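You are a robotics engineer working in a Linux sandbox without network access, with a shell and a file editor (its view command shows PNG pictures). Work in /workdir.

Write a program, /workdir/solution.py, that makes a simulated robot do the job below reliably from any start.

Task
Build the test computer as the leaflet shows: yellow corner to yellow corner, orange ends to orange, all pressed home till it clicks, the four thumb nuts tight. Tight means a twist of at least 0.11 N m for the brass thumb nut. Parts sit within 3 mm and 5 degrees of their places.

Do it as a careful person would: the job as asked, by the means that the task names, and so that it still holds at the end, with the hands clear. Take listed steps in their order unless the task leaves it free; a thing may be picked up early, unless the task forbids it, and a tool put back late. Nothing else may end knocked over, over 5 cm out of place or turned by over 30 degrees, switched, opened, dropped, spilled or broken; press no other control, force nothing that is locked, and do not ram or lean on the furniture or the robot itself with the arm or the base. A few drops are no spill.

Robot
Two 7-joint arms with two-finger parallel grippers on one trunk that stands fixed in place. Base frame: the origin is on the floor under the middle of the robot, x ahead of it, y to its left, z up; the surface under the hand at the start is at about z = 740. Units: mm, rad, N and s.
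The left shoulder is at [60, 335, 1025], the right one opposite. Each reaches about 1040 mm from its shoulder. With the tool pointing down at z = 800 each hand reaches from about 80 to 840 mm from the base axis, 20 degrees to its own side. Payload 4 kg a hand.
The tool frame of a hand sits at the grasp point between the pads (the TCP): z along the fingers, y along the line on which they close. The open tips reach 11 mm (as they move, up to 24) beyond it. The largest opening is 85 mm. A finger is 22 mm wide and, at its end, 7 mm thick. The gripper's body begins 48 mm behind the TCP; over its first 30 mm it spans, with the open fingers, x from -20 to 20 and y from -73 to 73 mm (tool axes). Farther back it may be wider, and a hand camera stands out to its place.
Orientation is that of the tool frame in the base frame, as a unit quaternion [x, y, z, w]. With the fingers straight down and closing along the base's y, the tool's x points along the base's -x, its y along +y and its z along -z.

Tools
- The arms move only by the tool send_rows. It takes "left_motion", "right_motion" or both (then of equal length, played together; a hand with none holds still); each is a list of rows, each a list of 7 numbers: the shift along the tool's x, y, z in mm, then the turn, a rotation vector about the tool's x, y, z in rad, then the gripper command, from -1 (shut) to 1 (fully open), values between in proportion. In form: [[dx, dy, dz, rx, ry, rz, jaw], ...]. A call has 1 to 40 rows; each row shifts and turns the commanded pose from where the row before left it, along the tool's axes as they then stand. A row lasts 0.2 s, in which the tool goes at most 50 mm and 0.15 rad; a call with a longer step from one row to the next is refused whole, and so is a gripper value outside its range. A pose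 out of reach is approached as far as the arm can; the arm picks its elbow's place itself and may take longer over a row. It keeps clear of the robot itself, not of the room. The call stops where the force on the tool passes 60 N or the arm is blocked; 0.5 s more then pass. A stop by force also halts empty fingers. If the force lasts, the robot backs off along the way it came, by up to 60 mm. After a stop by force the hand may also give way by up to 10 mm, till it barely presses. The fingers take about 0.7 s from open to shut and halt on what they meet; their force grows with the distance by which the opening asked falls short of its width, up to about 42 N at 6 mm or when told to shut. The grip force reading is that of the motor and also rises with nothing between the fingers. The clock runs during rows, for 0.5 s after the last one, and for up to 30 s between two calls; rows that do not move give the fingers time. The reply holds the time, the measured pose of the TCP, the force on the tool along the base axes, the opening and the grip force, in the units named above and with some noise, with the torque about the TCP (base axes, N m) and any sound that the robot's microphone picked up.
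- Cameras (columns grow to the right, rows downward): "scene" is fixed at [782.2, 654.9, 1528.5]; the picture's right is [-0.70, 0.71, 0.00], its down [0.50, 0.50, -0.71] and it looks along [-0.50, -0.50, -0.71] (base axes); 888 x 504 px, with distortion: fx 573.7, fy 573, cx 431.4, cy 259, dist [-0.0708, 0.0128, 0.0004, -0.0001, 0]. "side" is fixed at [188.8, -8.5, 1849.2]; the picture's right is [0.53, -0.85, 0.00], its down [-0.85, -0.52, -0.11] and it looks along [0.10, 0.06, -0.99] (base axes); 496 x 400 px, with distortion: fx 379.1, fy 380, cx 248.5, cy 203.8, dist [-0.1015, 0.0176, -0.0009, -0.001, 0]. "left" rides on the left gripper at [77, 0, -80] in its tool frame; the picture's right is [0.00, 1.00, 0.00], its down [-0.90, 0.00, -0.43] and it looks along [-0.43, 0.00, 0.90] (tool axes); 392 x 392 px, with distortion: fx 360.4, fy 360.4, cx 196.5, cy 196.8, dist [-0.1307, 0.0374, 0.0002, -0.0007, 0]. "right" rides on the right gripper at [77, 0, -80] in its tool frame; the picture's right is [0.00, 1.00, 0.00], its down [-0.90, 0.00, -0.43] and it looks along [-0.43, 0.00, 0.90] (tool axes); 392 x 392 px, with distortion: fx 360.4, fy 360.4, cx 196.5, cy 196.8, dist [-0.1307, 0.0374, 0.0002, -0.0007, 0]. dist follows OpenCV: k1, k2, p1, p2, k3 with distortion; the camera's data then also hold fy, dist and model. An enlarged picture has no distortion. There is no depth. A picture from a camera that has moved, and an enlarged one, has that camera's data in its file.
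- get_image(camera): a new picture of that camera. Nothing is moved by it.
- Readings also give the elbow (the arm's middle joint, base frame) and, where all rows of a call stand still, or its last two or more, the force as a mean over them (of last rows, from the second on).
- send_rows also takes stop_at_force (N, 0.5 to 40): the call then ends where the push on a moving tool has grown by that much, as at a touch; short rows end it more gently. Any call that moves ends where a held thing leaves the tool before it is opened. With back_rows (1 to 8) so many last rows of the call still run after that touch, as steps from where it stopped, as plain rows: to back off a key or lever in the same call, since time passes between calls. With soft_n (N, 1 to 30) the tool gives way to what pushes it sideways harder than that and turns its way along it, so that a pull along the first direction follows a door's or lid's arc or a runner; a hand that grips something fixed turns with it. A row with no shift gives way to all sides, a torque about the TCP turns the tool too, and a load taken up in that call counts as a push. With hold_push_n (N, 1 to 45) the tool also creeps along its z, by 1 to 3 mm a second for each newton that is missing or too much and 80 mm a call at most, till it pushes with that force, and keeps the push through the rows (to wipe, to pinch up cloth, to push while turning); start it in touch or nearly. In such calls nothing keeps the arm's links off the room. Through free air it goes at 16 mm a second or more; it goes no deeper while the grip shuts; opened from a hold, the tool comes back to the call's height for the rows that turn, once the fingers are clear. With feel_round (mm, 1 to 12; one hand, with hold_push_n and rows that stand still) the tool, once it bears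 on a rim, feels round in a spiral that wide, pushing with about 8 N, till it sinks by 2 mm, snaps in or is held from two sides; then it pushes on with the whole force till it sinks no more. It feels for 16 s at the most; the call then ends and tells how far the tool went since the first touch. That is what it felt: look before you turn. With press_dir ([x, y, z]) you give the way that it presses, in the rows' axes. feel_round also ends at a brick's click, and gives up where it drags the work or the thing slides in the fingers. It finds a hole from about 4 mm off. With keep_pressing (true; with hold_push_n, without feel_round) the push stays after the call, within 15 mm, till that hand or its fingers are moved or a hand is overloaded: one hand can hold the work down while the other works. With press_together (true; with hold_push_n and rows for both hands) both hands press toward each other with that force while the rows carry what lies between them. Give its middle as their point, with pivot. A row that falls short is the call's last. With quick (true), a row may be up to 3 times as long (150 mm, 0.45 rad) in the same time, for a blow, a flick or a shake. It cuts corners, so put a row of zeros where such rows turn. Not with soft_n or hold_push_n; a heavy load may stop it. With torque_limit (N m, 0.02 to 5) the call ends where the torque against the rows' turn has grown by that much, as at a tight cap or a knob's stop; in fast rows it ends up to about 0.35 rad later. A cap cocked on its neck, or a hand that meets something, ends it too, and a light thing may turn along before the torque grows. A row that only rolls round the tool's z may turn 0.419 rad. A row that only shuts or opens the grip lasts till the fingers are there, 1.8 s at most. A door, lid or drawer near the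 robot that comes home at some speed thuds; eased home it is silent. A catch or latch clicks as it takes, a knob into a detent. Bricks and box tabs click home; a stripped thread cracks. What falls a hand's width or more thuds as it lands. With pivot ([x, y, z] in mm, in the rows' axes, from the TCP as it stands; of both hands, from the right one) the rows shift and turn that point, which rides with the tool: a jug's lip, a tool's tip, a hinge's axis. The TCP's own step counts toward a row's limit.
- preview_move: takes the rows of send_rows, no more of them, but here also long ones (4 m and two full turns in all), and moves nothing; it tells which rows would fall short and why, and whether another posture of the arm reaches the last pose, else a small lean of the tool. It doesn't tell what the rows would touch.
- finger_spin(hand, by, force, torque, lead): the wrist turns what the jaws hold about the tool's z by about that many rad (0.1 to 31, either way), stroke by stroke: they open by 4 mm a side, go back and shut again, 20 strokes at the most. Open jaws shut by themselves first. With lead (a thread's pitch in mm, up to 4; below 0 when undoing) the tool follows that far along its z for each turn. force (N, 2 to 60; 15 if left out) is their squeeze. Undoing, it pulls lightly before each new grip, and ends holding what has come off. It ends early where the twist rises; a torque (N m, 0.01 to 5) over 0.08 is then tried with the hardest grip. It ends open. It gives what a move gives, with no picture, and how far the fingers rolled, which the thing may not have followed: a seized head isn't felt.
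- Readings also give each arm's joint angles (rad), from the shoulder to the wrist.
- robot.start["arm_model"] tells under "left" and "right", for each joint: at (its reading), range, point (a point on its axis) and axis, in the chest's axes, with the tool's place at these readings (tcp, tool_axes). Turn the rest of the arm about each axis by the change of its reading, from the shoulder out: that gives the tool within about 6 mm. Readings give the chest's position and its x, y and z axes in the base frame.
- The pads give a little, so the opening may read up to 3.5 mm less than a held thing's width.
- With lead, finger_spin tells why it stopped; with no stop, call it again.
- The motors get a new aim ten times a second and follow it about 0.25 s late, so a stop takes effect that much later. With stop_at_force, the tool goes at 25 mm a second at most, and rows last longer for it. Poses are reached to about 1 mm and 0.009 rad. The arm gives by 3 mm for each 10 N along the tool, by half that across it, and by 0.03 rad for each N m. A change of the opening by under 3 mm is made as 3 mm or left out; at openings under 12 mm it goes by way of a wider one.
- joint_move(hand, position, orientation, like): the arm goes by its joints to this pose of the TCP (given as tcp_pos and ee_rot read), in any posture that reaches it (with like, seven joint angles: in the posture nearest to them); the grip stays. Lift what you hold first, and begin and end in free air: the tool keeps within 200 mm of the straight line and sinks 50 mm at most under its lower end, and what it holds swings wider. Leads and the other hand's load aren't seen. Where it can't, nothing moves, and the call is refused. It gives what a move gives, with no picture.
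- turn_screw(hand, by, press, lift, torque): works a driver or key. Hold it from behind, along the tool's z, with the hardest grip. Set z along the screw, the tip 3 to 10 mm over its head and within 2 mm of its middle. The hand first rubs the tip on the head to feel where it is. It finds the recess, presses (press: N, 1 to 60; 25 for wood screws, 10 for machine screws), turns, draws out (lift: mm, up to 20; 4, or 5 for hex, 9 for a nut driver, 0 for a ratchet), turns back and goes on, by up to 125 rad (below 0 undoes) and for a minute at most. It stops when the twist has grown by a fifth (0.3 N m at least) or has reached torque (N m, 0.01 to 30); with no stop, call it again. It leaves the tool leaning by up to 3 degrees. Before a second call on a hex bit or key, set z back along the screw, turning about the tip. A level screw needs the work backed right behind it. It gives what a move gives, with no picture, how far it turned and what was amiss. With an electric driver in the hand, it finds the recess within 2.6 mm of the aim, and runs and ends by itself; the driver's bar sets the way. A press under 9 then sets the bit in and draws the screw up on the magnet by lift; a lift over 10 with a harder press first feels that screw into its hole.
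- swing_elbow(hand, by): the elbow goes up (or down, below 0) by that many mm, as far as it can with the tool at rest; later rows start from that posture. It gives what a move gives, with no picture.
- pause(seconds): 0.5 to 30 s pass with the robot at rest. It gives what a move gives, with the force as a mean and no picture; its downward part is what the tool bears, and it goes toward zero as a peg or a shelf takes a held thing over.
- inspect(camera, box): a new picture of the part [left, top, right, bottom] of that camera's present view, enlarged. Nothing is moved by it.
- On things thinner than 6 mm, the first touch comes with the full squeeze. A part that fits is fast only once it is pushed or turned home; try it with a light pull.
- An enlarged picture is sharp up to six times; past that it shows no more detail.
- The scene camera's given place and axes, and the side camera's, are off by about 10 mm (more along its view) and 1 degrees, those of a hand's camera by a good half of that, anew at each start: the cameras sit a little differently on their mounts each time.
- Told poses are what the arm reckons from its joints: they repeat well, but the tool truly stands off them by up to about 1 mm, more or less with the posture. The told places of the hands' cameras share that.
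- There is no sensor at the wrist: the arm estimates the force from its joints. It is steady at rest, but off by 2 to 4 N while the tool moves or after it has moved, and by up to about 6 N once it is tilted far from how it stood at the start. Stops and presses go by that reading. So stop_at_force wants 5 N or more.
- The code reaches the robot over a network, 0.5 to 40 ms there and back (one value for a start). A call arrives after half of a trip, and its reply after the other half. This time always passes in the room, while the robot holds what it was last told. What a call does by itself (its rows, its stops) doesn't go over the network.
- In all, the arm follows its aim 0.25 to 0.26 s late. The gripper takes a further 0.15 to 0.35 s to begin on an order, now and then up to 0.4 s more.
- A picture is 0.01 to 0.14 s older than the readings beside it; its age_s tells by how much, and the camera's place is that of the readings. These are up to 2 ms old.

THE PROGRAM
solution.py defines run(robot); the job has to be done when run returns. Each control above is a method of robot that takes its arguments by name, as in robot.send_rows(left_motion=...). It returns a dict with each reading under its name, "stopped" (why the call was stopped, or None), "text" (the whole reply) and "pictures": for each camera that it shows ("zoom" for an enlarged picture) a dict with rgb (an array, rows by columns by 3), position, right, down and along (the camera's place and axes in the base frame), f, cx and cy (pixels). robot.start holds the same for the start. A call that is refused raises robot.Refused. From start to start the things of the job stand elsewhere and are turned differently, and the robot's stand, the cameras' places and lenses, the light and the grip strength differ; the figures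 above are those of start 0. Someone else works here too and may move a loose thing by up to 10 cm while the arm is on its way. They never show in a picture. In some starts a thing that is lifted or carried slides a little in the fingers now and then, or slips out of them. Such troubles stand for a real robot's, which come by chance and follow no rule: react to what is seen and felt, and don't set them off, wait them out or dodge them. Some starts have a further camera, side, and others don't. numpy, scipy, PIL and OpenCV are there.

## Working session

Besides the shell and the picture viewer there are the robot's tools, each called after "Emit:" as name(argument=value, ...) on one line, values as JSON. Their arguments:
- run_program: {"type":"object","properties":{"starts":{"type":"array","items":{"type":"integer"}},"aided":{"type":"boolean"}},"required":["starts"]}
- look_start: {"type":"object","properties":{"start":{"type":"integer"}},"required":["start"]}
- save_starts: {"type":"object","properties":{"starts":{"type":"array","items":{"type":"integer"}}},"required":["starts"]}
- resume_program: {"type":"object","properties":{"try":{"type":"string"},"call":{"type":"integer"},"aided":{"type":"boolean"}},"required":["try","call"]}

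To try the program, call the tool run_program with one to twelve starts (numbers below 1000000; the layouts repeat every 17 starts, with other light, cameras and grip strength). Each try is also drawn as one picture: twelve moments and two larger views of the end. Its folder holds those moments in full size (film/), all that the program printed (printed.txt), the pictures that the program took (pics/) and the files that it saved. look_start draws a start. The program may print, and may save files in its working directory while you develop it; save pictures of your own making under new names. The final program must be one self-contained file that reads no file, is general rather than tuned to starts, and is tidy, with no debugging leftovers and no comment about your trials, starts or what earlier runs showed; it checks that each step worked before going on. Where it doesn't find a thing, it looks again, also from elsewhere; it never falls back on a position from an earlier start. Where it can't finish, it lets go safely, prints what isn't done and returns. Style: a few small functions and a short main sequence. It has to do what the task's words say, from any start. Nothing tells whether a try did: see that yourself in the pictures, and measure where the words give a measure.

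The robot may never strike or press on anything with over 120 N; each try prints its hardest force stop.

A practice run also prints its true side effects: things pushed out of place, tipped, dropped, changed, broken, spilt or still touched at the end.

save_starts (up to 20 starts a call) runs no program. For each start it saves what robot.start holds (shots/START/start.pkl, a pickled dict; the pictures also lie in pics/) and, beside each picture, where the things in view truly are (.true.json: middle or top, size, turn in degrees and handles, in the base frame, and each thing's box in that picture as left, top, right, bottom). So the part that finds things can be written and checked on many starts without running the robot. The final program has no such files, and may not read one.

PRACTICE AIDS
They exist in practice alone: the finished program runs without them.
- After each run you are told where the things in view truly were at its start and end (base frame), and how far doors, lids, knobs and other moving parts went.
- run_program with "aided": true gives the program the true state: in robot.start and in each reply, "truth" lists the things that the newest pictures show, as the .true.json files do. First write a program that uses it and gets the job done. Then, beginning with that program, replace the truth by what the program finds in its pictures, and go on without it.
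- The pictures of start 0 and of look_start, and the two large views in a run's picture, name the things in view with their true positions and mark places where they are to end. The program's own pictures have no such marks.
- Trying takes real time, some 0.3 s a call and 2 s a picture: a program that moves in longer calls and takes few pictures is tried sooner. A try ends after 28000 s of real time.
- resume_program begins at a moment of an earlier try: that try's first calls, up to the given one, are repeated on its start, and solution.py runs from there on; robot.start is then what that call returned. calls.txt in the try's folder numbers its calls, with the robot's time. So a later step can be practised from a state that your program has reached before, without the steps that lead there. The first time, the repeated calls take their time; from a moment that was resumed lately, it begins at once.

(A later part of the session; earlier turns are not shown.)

```bash
cd /workdir; cat w/src/f_find.py w/src/g_plan.py
```

```text
# ---------------------------------------------------------------- finding things

SEEN, RECOGNISED, CLEAR, SURE = 0.28, 0.36, 0.43, 0.6  # scores of a fit
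STATIONS = [(x, y, MAT) for x in (-110, 130) for y in (-330, -110, 110, 330)]
Clue = collections.namedtuple("Clue", "area colour spot rise")


def fit_mount(hand):
    """How the camera sits on the gripper, from the look of the open fingers; with the score of that fit."""
    views = [hand.look(carry(hand.tool(), (4, side * 45, -6)), 26) for side in (-1, 1)]
    for view in views:
        view.pose = SAME
    found = [inv(MOUNT) @ PAD_AXES]
    for depth, reach, cell in ((24, 12, 0.8), (4, 2, 0.4)):
        found = search(OPEN_PADS, [shift(z=d) @ found[0] for d in np.linspace(-depth, depth, 25)], views, (reach, reach, 0), cell, 3)
    guesses = [T @ shift(y=along) for T in found for along in (-5, 0, 5)]
    T, score = max((fit(OPEN_PADS, T, views, 1, (10, 10, 10, 2, 2, 2), 0.001, 16) for T in guesses), key=lambda found: found[1])
    return PAD_AXES @ inv(T), score


def calibrate(hand):
    """Roll the hand till its fingers stand out from what is behind them, and learn the camera's place."""
    q, fits = hand.read("joint angles"), []
    hand.follow([], rest=3)
    for roll in np.sign(q[6]) * np.array([1.6, 0.6, -0.4, -1.4, -2.4]):
        fits.append(fit_mount(hand))
        if fits[-1][1] > CLEAR + 0.03:
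            break
        hand.follow([hand.arm.forward(np.r_[q[:6], roll])[0]], rest=3)
    hand.mount, score = max(fits, key=lambda found: found[1])
    if score < SEEN:
        raise Trouble(f"the {hand.side} camera does not show its fingers")


def take_post(bench, hand, T):
    """Bring an empty hand to rest at T, with its fingers wide open."""
    travel(bench, hand, T)
    hand.opening = 85
    hand.follow([], rest=1 + 4 * (hand.read("width") < 80))


def visit(bench, point, distance, bearings, slants, without):
    """Take a camera to a free viewpoint with the point in sight; gives that hand and the bearing it looks toward."""
    obstacles, options = bench.obstacles(), []
    for hand, (rank, degrees), bearing in itertools.product(bench.hands, enumerate(slants), bearings):
        T = viewpoint(point, distance, bearing, degrees)
        q = None if hand.part else hand.arm.solve(T)
        if q is not None:
            options.append((rank + effort(hand, q) + (hand is not bench.active), hand, bearing, T))
    holders = [(solid, hand.tool() @ P) for hand in bench.hands if hand.part for solid, P in hand.load(False)]
    screens = [(solid, inv(P)) for solid, P in bench.things(*without) + holders if solid not in (UNSEEN, FLOORING, *without)]
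    for _, hand, bearing, T in sorted(options, key=lambda option: option[0]):
        eye = (T @ hand.mount)[:3, 3]
        hidden = any(solid.hides(*carry(back, [[point + 12 * unit(eye - point)], [eye]]), 2)[0] for solid, back in screens)
        if not hidden and clearance(T, obstacles, bare(0, 85)) > 12 and posture(hand, T, obstacles) is not None:
            with contextlib.suppress(Trouble):
                take_post(bench, hand, T)
                return hand, bearing
    return None, None


def survey(bench, point, radius, count, *without, slants=(35, 45, 25, 12), bearings=ROUND):
    """Views of a ball round the point from up to count different sides."""
    views = []
    for _ in range(count):
        hand, bearing = visit(bench, point, min(245 + radius, 380), bearings, slants, without)
        if hand is None:
            break
        views.append(bench.look(hand, point, radius, *without))
        bearings = [other for other in bearings if abs((other - bearing + 180) % 360 - 180) > 59]
    return views


def refit(bench, hand, solid, T, loose, reach=1.5, without=(), axes=SAME, focus=None):
    """Look at a solid that is within reach mm of T; gives its fitted pose and the score of the fit."""
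    point, radius = focus or (carry(T, solid.middle), solid.radius + reach + 3)
    view, guesses = bench.look(hand, point, radius, *without), [T]
    if axes is SAME and slant(view.pose) > 55:
        axes = view.pose
    if reach > 2:
        tiles = [shift(*axes[:3, :2] @ place) @ T for place in itertools.product((-reach / 1.5, 0, reach / 1.5), repeat=2)]
        guesses += search(solid, tiles, [view], (reach / 3, reach / 3, 0), reach / 6.1, 3, axes)
    fits = [fit(solid, guess, [view], min(reach, 2), loose, rounds=16, axes=axes) for guess in guesses]
    return max(fits, key=lambda found: found[1] - apart(found[0], T)[0] / 60)


def find_kit(bench):
    """Spot the mat with its holders in a whole picture, then measure the plate from close by."""
    tiles = [shift(x, y, 740 - TABLE) @ turn("z", a) for x in range(240, 720, 70) for y in range(-560, 500, 70) for a in range(-24, 25, 4)]
    for camera, first in sorted(bench.link.robot.start["pictures"].items(), key=lambda item: item[0] != "scene"):
        picture = bench.link.robot.inspect(camera=camera, box=[0, 0, *first["rgb"].shape[1::-1]])["pictures"]["zoom"]
        pose = shift(*picture["position"])
        pose[:3, :3] = np.c_[picture["right"], picture["down"], picture["along"]]
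        bench.frame = T = search(KIT, tiles, [View(picture, pose, cast(picture["rgb"]))], (40, 40, 0), 10)[0]
        views = survey(bench, carry(T, (10, -12, -14)), 200, 3, PLATE, HOLDERS)
        for solid, span, cell in ((KIT, 4, 6), (PLATE, 1, 2.5)) if views else ():
            poses = [T @ shift(4 * cell * x, 4 * cell * y, 2 * cell * z) @ turn("z", cell * k / 3)
                     for x in range(-span, span + 1) for y in range(-span, span + 1) for z in (-1, 0, 1) for k in range(-2, 3)]
            T = search(solid, poses, views, (2 * cell, 2 * cell, 0), cell)[0]
        bench.frame, score = fit(PLATE, T, views, 4, (20, 20, 20, 0.001, 0.001, 5), 0.5, 20)
        if score > CLEAR:
            return
    raise Trouble("the test frame was not found")


def find_leaflet(bench):
    """Narrow the strip behind the mat, which the hands keep out of, down to where the leaflet stands."""
    views = [view for y in (-190, 190) for view in survey(bench, carry(bench.frame, (200, y, TABLE)), 200, 1, LEAFLET_STRIP)]
    guesses = [bench.frame @ shift(235, y, TABLE) @ turn("z", a) @ turn("y", -slope)
               for y in range(-150, 151, 30) for a in range(-10, 11, 2) for slope in range(40, 71, 5)]
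    if len(views) == 2:
        T, score = fit(LEAFLET, search(LEAFLET, guesses, views, (40, 16, 0), 4)[0], views, 6, (20, 20, 3, 1, 5, 5), 0.5, 20)
        if score > CLEAR:
            bench.leaflet = LEAFLET_STAND, inv(bench.frame) @ T @ turn("y", -6)


def confirm(bench, part):
    """Look closely whether the part is where it is thought to be; if not, it counts as lost."""
    solid, views = part.solid, survey(bench, carry(part.pose, part.solid.middle), part.solid.radius + 12, 2, part)
    guesses = [search(solid, [part.pose @ turn("z", degrees + off) for off in (-3, 0, 3)], views, (5, 5, 0), solid.radius / 50 + 0.3)[0]
               for degrees in range(0, 360 // len(part.turns), 90) if views]
    fits = [fit(solid, guess, views, 1.5, (5, 5, 0.2, 3, 3, 5), 0.6) for guess in guesses]
    fits = [(score * colouring(solid, T, views), T) for T, score in fits if score > RECOGNISED]
    score, T = max(fits, key=lambda found: found[0], default=(0, None))
    if score > (SEEN if part.large else RECOGNISED):
        part.pose = T
    else:
        part.lose()


def blobs(view, mask, level, colour):
    """The connected patches of a mask as clues at that height or on a known thing over it, save for specks and thin lines."""
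    eye, clues = view.pose[:3, 3], []
    scale = view.f * np.cos(np.radians(slant(view.pose))) / (eye[2] - level)
    mask = cv2.morphologyEx(mask.astype(np.uint8), cv2.MORPH_OPEN, np.ones((int(2.5 * scale) + 1,) * 2, np.uint8))
    _, _, stats, centres = cv2.connectedComponentsWithStats(mask)
    for area, spot in zip(stats[1:, 4] / scale ** 2, view.on_level(centres[1:], level)):
        rise = (eye - spot) / (eye - spot)[2]
        ladder = spot + np.outer(range(0, 130, 2), rise)
        clues.append(Clue(area, colour, ladder[view.shows(ladder).argmax()], rise))
    return clues


def stains(bench, view, own, parts):
    """Patches of the parts' colours on the mat and the table that no known thing accounts for."""
    view.screens = [(solid, T) for solid, T in bench.things() + own if solid not in (WRIST, FLOORING, HOLDERS)]
    floor, found = bench.frame[2, 3] + TABLE + 5, []
    for colour in {colour for part in parts for colour in part.solid.painted} - {"pale"}:
        mask = view.mask(colour) & (view.mask("grey") | (colour != "black"))
        spots = view.on_level(np.c_[columns, rows], floor)
        mask[rows, columns] = view.shows(spots, 4) & (carry(inv(bench.frame), spots)[:, 0] > TABLE_EDGE + 1)
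        found += blobs(view, mask, floor, colour)
    return found


def overlook(bench):
    """A view from above of the test frame, if one is to be had. That stands loose, so what sits on it is placed anew."""
    board, seated = bench.board, [part for part in bench.parts if part.seated]
    views = survey(bench, carry(bench.frame, PLATE.pieces[0, :3]), 165, 1, PLATE, *seated, slants=(4, 15))
    if views and seated:
        views[0].screens += [(part.solid, part.pose) for part in seated if part is not board]
        guess = search(BOARD, [board.pose @ turn("z", degrees) for degrees in range(-8, 9)], views, (24, 24, 0), 2)[0]
        T, score = fit(BOARD, guess, views, 3, (5, 5, 0.01, 0.01, 0.01, 5), rounds=16)
        slide = T @ inv(board.pose)
        for part in seated if score > RECOGNISED else ():
            part.pose = slide @ part.pose
    return views[0] if views else None


def changes(bench):
    """Patches on the test frame that look other than in the remembered view."""
    before, level, kernel = bench.before, bench.frame[2, 3], np.ones((3, 3), np.uint8)
    take_post(bench, before.hand, before.tool)
    view = before.hand.look(carry(bench.frame, PLATE.pieces[0, :3]), 165, [(part.solid, part.pose) for part in bench.parts if part.seated])
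    spots = view.on_level(np.dstack(np.meshgrid(*map(np.arange, view.size))), level + 4)
    new, old = np.sqrt(view.smooth + 4), np.sqrt(sample(before.smooth, before.project(spots)) + 4)
    new *= np.median(old / new, axis=(0, 1))
    mask = np.maximum(new - cv2.dilate(old, kernel), cv2.erode(old, kernel) - new).max(2) > 0.85
    mask &= np.all(np.abs(carry(inv(bench.frame), spots) - PLATE.pieces[0, :3])[..., :2] < PLATE.pieces[0, 3:5] + 8, axis=2)
    return blobs(view, cv2.morphologyEx(mask.astype(np.uint8), cv2.MORPH_CLOSE, kernel, iterations=3), level, None)


def missing(parts):
    return [part for part in parts if part.pose is None]


def suspects(parts, clue, least):
    """One missing part of each kind that could show as this clue, with at least that share of it in sight."""
    return list({part.solid: part for part in reversed(missing(parts)) if clue.colour in (None, *part.solid.painted)
                 and least < clue.area / np.sort(np.ptp(part.solid.paint(clue.colour), axis=0))[1:].prod() < 3}.values())


def examine(bench, parts, clue, least=RECOGNISED):
    """Look at a clue from several sides. A doubtful find is only noted, in case no better one turns up."""
    radius = max(part.solid.radius for part in parts)
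    views = survey(bench, clue.spot + clue.rise * radius / 2, 12 + 1.6 * radius, 3)
    if len(views) > 1:
        T, score, part = max(((*recognise(part, views, clue, bench.likelihood), part) for part in parts), key=lambda found: found[1])
        if score > (SURE if part.troubled else RECOGNISED):
            part.pose = T
        elif score > max(SEEN if part.large else least, part.guess[0]):
            part.guess = score, T


def comb(bench, parts, least, **sides):
    """Look over the bench for the missing parts, beginning where they last were."""
    places, tried, place = [carry(bench.frame, station) for station in STATIONS], [], None
    hints = [np.r_[carry(part.last, part.solid.middle)[:2], places[0][2]] for part in missing(parts) if part.last is not None]
    while (hints or places) and missing(parts):
        place = hints.pop() if hints else places.pop(np.argmin([np.linalg.norm(other - (other if place is None else place)) for other in places]))
        for view in survey(bench, place, 200, 1, BOARD, PLATE, HOLDERS, **sides):
            own = bench.carried()
            while fresh := [clue for clue in stains(bench, view, own, parts) if suspects(parts, clue, least)
                            and all(np.linalg.norm(clue.spot - other.spot) > 12 for other in tried)]:
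                tried.append(min(fresh, key=lambda clue: np.linalg.norm(clue.spot - place) / clue.area))
                examine(bench, suspects(parts, tried[-1], least), tried[-1])


def locate(bench, parts):
    """Search for the missing parts: where they were left, on the test frame, then all over the bench from several sides."""
    for part in missing(parts):
        if part.last is not None and bench.likelihood(part, part.last) == 1:
            corners = carry(part.last, part.solid.corners)
            examine(bench, [part], Clue(0, None, np.r_[corners.mean(0)[:2], corners[:, 2].min()], np.eye(3)[2]))
    for clue in sorted(changes(bench), key=lambda clue: -clue.area)[:3] if bench.before and missing(parts) else ():
        if suspects(parts, clue, 0.1):
            examine(bench, suspects(parts, clue, 0.1), clue, SEEN)
    for least, slants, bearings in ((0.25, (8, 20, 32), ROUND), (0.15, (30, 20, 40), ROUND[:6]), (0.1, (30, 20, 40), ROUND[6:])):
        comb(bench, parts, least, slants=slants, bearings=bearings)
        for part in missing(parts):
            part.pose = part.guess[1]


def watch(bench):
    """Make sure that the tall loose parts are still where they were, as the hands pass close by them."""
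    tall = [part for part in bench.parts if part.solid in (COOLER, FAN, CARD) and part.pose is not None and not part.seated]
    views = tall and survey(bench, np.mean([carry(part.pose, part.solid.middle) for part in tall], axis=0), 200, 1, *tall, slants=(20, 8, 32))
    for part, view in itertools.product(tall, views):
        view.screens = [(solid, T) for solid, T in bench.things(part) if solid not in (FLOORING, FURNITURE)]
        if fit(part.solid, part.pose, [view], 1.5, (1, 1, 0.1, 1, 1, 1), 0.5)[1] < CLEAR:
            confirm(bench, part)
    locate(bench, tall)


def take_stock(bench):
    """Find all the parts, the tall ones first, so that the hands keep clear of them."""
    for part in bench.parts:
        part.pose = None if part.home is None else bench.frame @ part.home
    for large in (True, False):
        group = [part for part in bench.parts if part.large == large]
        for part in group:
            if part.pose is not None:
                confirm(bench, part)
        locate(bench, group)


# ---------------------------------------------------------------- choosing grips

Move = collections.namedtuple("Move", "cost hand grip place opening goal release")
Way = collections.namedtuple("Way", "cost moves ready")
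SEATING = 20  # the lean of the tool, in degrees, that counts as one unit of cost where a part is pressed in


def access(T, moves, width, obstacles):
    """For each shift of the tool from T: what the tightness round a thing of that width costs, and the best opening."""
    def gap(solid, place=SAME):
        return gaps(solid.at(T @ place), obstacles, moves @ T[:3, :3].T)

    behind = np.minimum(gap(WRIST), gap(WRIST, shift(z=-45))) - 6
    openings = np.clip(width + np.array([14, 9, 5]), 12, 85)
    spare = np.array([np.minimum(behind, gap(fingers(width, opening))) if behind.max() > 0.5 else behind for opening in openings])
    costs = np.where(spare > 0.5, 2 / np.maximum(spare, 0.5) + 12 / (openings - width)[:, None], np.inf)
    hidden = gap(SIGHT, shift(z=-15) @ SIGHT_PLACE) < 0
    return costs.min(0) + 3 * hidden + max(slant(T @ SIGHT_PLACE) - 45, 0) / 15, openings[costs.argmin(0)]


def steady_attitudes(solid):
    """Those of the solid's square attitudes in which it stays put on a flat top."""
    weights = solid.pieces[:, 3:6].prod(1)
    for R in (SAME, turn("x", 90), turn("x", -90), turn("y", 90), turn("y", -90)):
        corners = carry(R, solid.corners - weights @ solid.pieces[:, :3] / weights.sum())
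        feet = corners[corners[:, 2] < corners[:, 2].min() + 1]
        if min(*-feet[:, :2].min(0), *feet[:, :2].max(0)) > -0.2 * feet[0, 2]:
            yield R


def cheapest(options, count):
    return min(itertools.islice(options, count), key=lambda option: option.cost, default=None)


class Planner:
    """Ways to bring one part to its place: at once, after laying it down anew, or by passing it to the other hand."""

    def __init__(self, bench, part, *extra):
        self.bench, self.part, self.goals = bench, part, bench.goals(part)
        self.obstacles, self.known = np.vstack([bench.obstacles(part), *extra]), {}

    def access(self, pose, grip):
        key = grip, pose.tobytes()
            self.known[key] = access(pose @ grip.pose, grip.shifts[0], grip.width, self.obstacles)

    def moves(self, start, goals, care=SEATING):
        """Moves with one grip from start to one of the goals, the less leaning ones first."""
        options = [(grip.cost + (lean / 40) ** 2 + (slant(goal @ grip.pose) / care) ** 2, grip, goal)
                   for grip in self.part.grips if (lean := slant(start @ grip.pose)) < 66 for goal in goals if slant(goal @ grip.pose) < 71]
        for cost, grip, goal in sorted(options, key=lambda option: option[0]):
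            if not len(grip.shifts[0]) or np.isinf(self.access(start, grip)[0]).all():
                continue
            (taking, openings), (leaving, releases) = self.access(start, grip), self.access(goal, grip)
            levers = bool(self.part.presses) * grip.shifts[2] * (40 / care) ** 2
            costs = cost + grip.shifts[1] + taking + leaving + (levers if care == SEATING else np.minimum(levers, 20))
            k = costs.argmin()
            place = grip.pose @ shift(*grip.shifts[0][k])
            for hand in self.bench.hands if np.isfinite(costs[k]) else ():
                postures = [posture(hand, pose @ place, self.obstacles) for pose in (start, goal)]
                if all(q is not None for q in postures):
                    yield Move(costs[k] + effort(hand, *postures) / 6, hand, grip, place, openings[k], goal, releases[k])

    def rests(self, like):
        """Poses on free parts of the mat, steady or in the attitude of the given pose."""
        solid, frame = self.part.solid, self.bench.frame
        clutter = np.vstack([other.at(T) for other, T in self.bench.things(self.part) if other is not FLOORING])
        spots = np.array(list(itertools.product(range(-80, 140, 20), range(-380, 380, 20), [MAT]))) @ frame[:3, :3].T
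        free = gaps(Solid([box(2 * solid.radius + 20, 2 * solid.radius + 20, (0, 60))]).at(frame), clutter, spots)
        free += 40 * (free > 0) - np.linalg.norm(frame[:3, 3] + spots - like[:3, 3], axis=1) / 20
        for _ in range(4):
            spot = spots[free.argmax()]
            free[np.linalg.norm(spots - spot, axis=1) < 130] -= 99
            for yaw, R in itertools.product(range(0, 360, 45), [shift(*-like[:3, 3]) @ like, *steady_attitudes(solid)]):
                T = turn("z", yaw) @ R @ shift(*-solid.middle)
                yield shift(*frame[:3, 3] + spot) @ shift(z=0.5 - carry(T, solid.corners)[:, 2].min()) @ T

    def lay_downs(self, start):
        """The cheapest move to each rest; one that leaves the part on top of something else costs more."""
        for rest in self.rests(start):
            if move := cheapest(self.moves(start, [rest], 40), 4):
                yield move._replace(cost=move.cost + 15 * (gaps(self.part.solid.at(rest), self.obstacles)[0] < 0))

    def meeting(self, *moves):
        """A pose of the part in which both hands reach their grips with their arms clear of each other; or None."""
        poses = shift(self.bench.frame[0, 3] + 30, 0, 880) @ attitudes(360)[::5] @ shift(*-self.part.solid.middle)
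        strain = sum((((poses @ move.place @ shift(z=-310))[:, :3, 3] - move.hand.arm.shoulder - (330, 0, 150)) ** 2).sum(1) for move in moves)
        for pose in (shift(z=rise) @ poses[k] for rise in (0, 110) for k in np.argsort(strain)[:80]):
            if all(clearance(pose @ move.place, self.obstacles, bare(0, 85)) > 15 for move in moves):
                postures = [posture(move.hand, pose @ move.place, self.obstacles) for move in moves]
                if all(q is not None for q in postures) and gaps(*(move.hand.arm.limbs(q) for move, q in zip(moves, postures))) > 30:
                    return pose
        return None

    def directly(self, start):
        return (Way(move.cost, [move], True) for move in self.moves(start, self.goals))

    def by_regrip(self, start):
        for first in self.lay_downs(start):
            if then := cheapest(self.directly(first.goal), 4):
                yield Way(first.cost + then.cost, [first], False)

    def by_handover(self, start):
        for first, goal in itertools.product(itertools.islice(self.moves(start, [start], 90), 40), self.goals[:2]):
            release = min(first.grip.width + 12, 85)
            giver = np.vstack([solid.at(goal @ first.place @ shift(z=-back)) for solid, _ in bare(first.grip.width, release) for back in (0, 25, 50)])
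            giver[:, 3:6] += 2.5
            second = cheapest((move for move in Planner(self.bench, self.part, giver).moves(goal, [goal]) if move.hand is not first.hand), 4)
            meeting = second and self.meeting(first, second)
            if meeting is not None:
                yield Way(first.cost + second.cost, [first._replace(goal=meeting, release=release), second], True)

    def by_trial(self, start):
        """Lay the part down more upright or more in the open; the fingers may turn it as they close."""
        middle = shift(*carry(start, self.part.solid.middle))
        for degrees in (0, -15, 15, -30, 30):
            skew = inv(start) @ middle @ turn("z", degrees) @ inv(middle) @ start
            for move in self.lay_downs(start @ skew):
                yield Way(move.cost + 60 + abs(degrees) - 10 * move.goal[2, 2], [move._replace(place=skew @ move.place, goal=move.goal @ inv(skew))], False)

    def shove(self, pieces, way):
        """A hand and a pose from which its closed fingertips can push the part's pieces along the way; or None."""
        body, (tips, _), (wrist, _) = pieces[self.part.solid.body], *bare(0, 0)
        behind = np.outer(np.arange(-30 - 1.3 * self.part.solid.radius, 0), unit(way[-1]))
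        for lean, rise, bearing, roll in itertools.product((0, 20, 35), (-1.5, 0, 2), ROUND, (0, 90)):
            T = shift(*body[:3] + (0, 0, rise + lean / 8)) @ turn("z", bearing) @ turn("x", lean) @ turn("z", roll) @ DOWN @ shift(z=-tip_reach(0))
            T = shift(*behind[(gaps(tips.at(T), pieces, behind) < 1.5).argmax() - 1]) @ T
            if gaps(tips.at(T), self.obstacles, way).min() > 0.5 and gaps(wrist.at(T), self.obstacles, way).min() > 7:
                for hand in self.bench.hands:
                    if all(posture(hand, P, self.obstacles) is not None for P in (T, shift(*way[-1]) @ T)):
                        return hand, T
        return None

    def by_nudge(self, start):
        """Push the part out of a tight spot, along what it lies on."""
        pieces, slim = self.part.solid.at(start), self.part.solid.at(shift(z=2.5) @ start)
        slim[:, 3:6] = np.maximum(slim[:, 3:6] - 1.5, 0.1)
        foot = Solid([box(1, 1, (carry(start, self.part.solid.corners)[:, 2].min() - 6, start[2, 3]))]).at(shift(*carry(start, self.part.solid.middle)[:2]))
        for length, bearing in itertools.product((12, 25, 45, 75), range(0, 360, 15)):
            way = carry(turn("z", bearing), np.linspace(0, (length, 0, 0), 12))
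            goal, spare = shift(*way[-1]) @ start, gaps(slim, self.obstacles, way)
            if spare.min() > min(spare[0], 0) - 0.1 and gaps(foot, self.obstacles, 1.2 * way).max() < 0 and (shove := self.shove(pieces, way)):
                then = cheapest(self.moves(goal, [goal], 90), 2)
                cost = 70 + (then.cost + length / 10 if then else 99 - length / 10) + 30 * sum(unit(way[-1]) @ old > 0.8 for old in self.part.pushes)
                yield Way(cost, [Move(0, shove[0], None, inv(start) @ shove[1], 0, goal, 0)], False)

    def plan(self):
        """The moves to make next, and whether they end over the part's place."""
        ways = []
        for options, count, enough in ((self.directly, 24, 26), (self.by_regrip, 12, 45), (self.by_handover, 6, 70),
                                       (self.by_trial, 24, 85), (self.by_nudge, None, np.inf)):
            ways += itertools.islice(options(self.part.pose), count)
            if ways and cheapest(ways, None).cost < enough:
                return cheapest(ways, None)[1:]
        raise Trouble(f"no way was found to get hold of the {self.part.name}")
```

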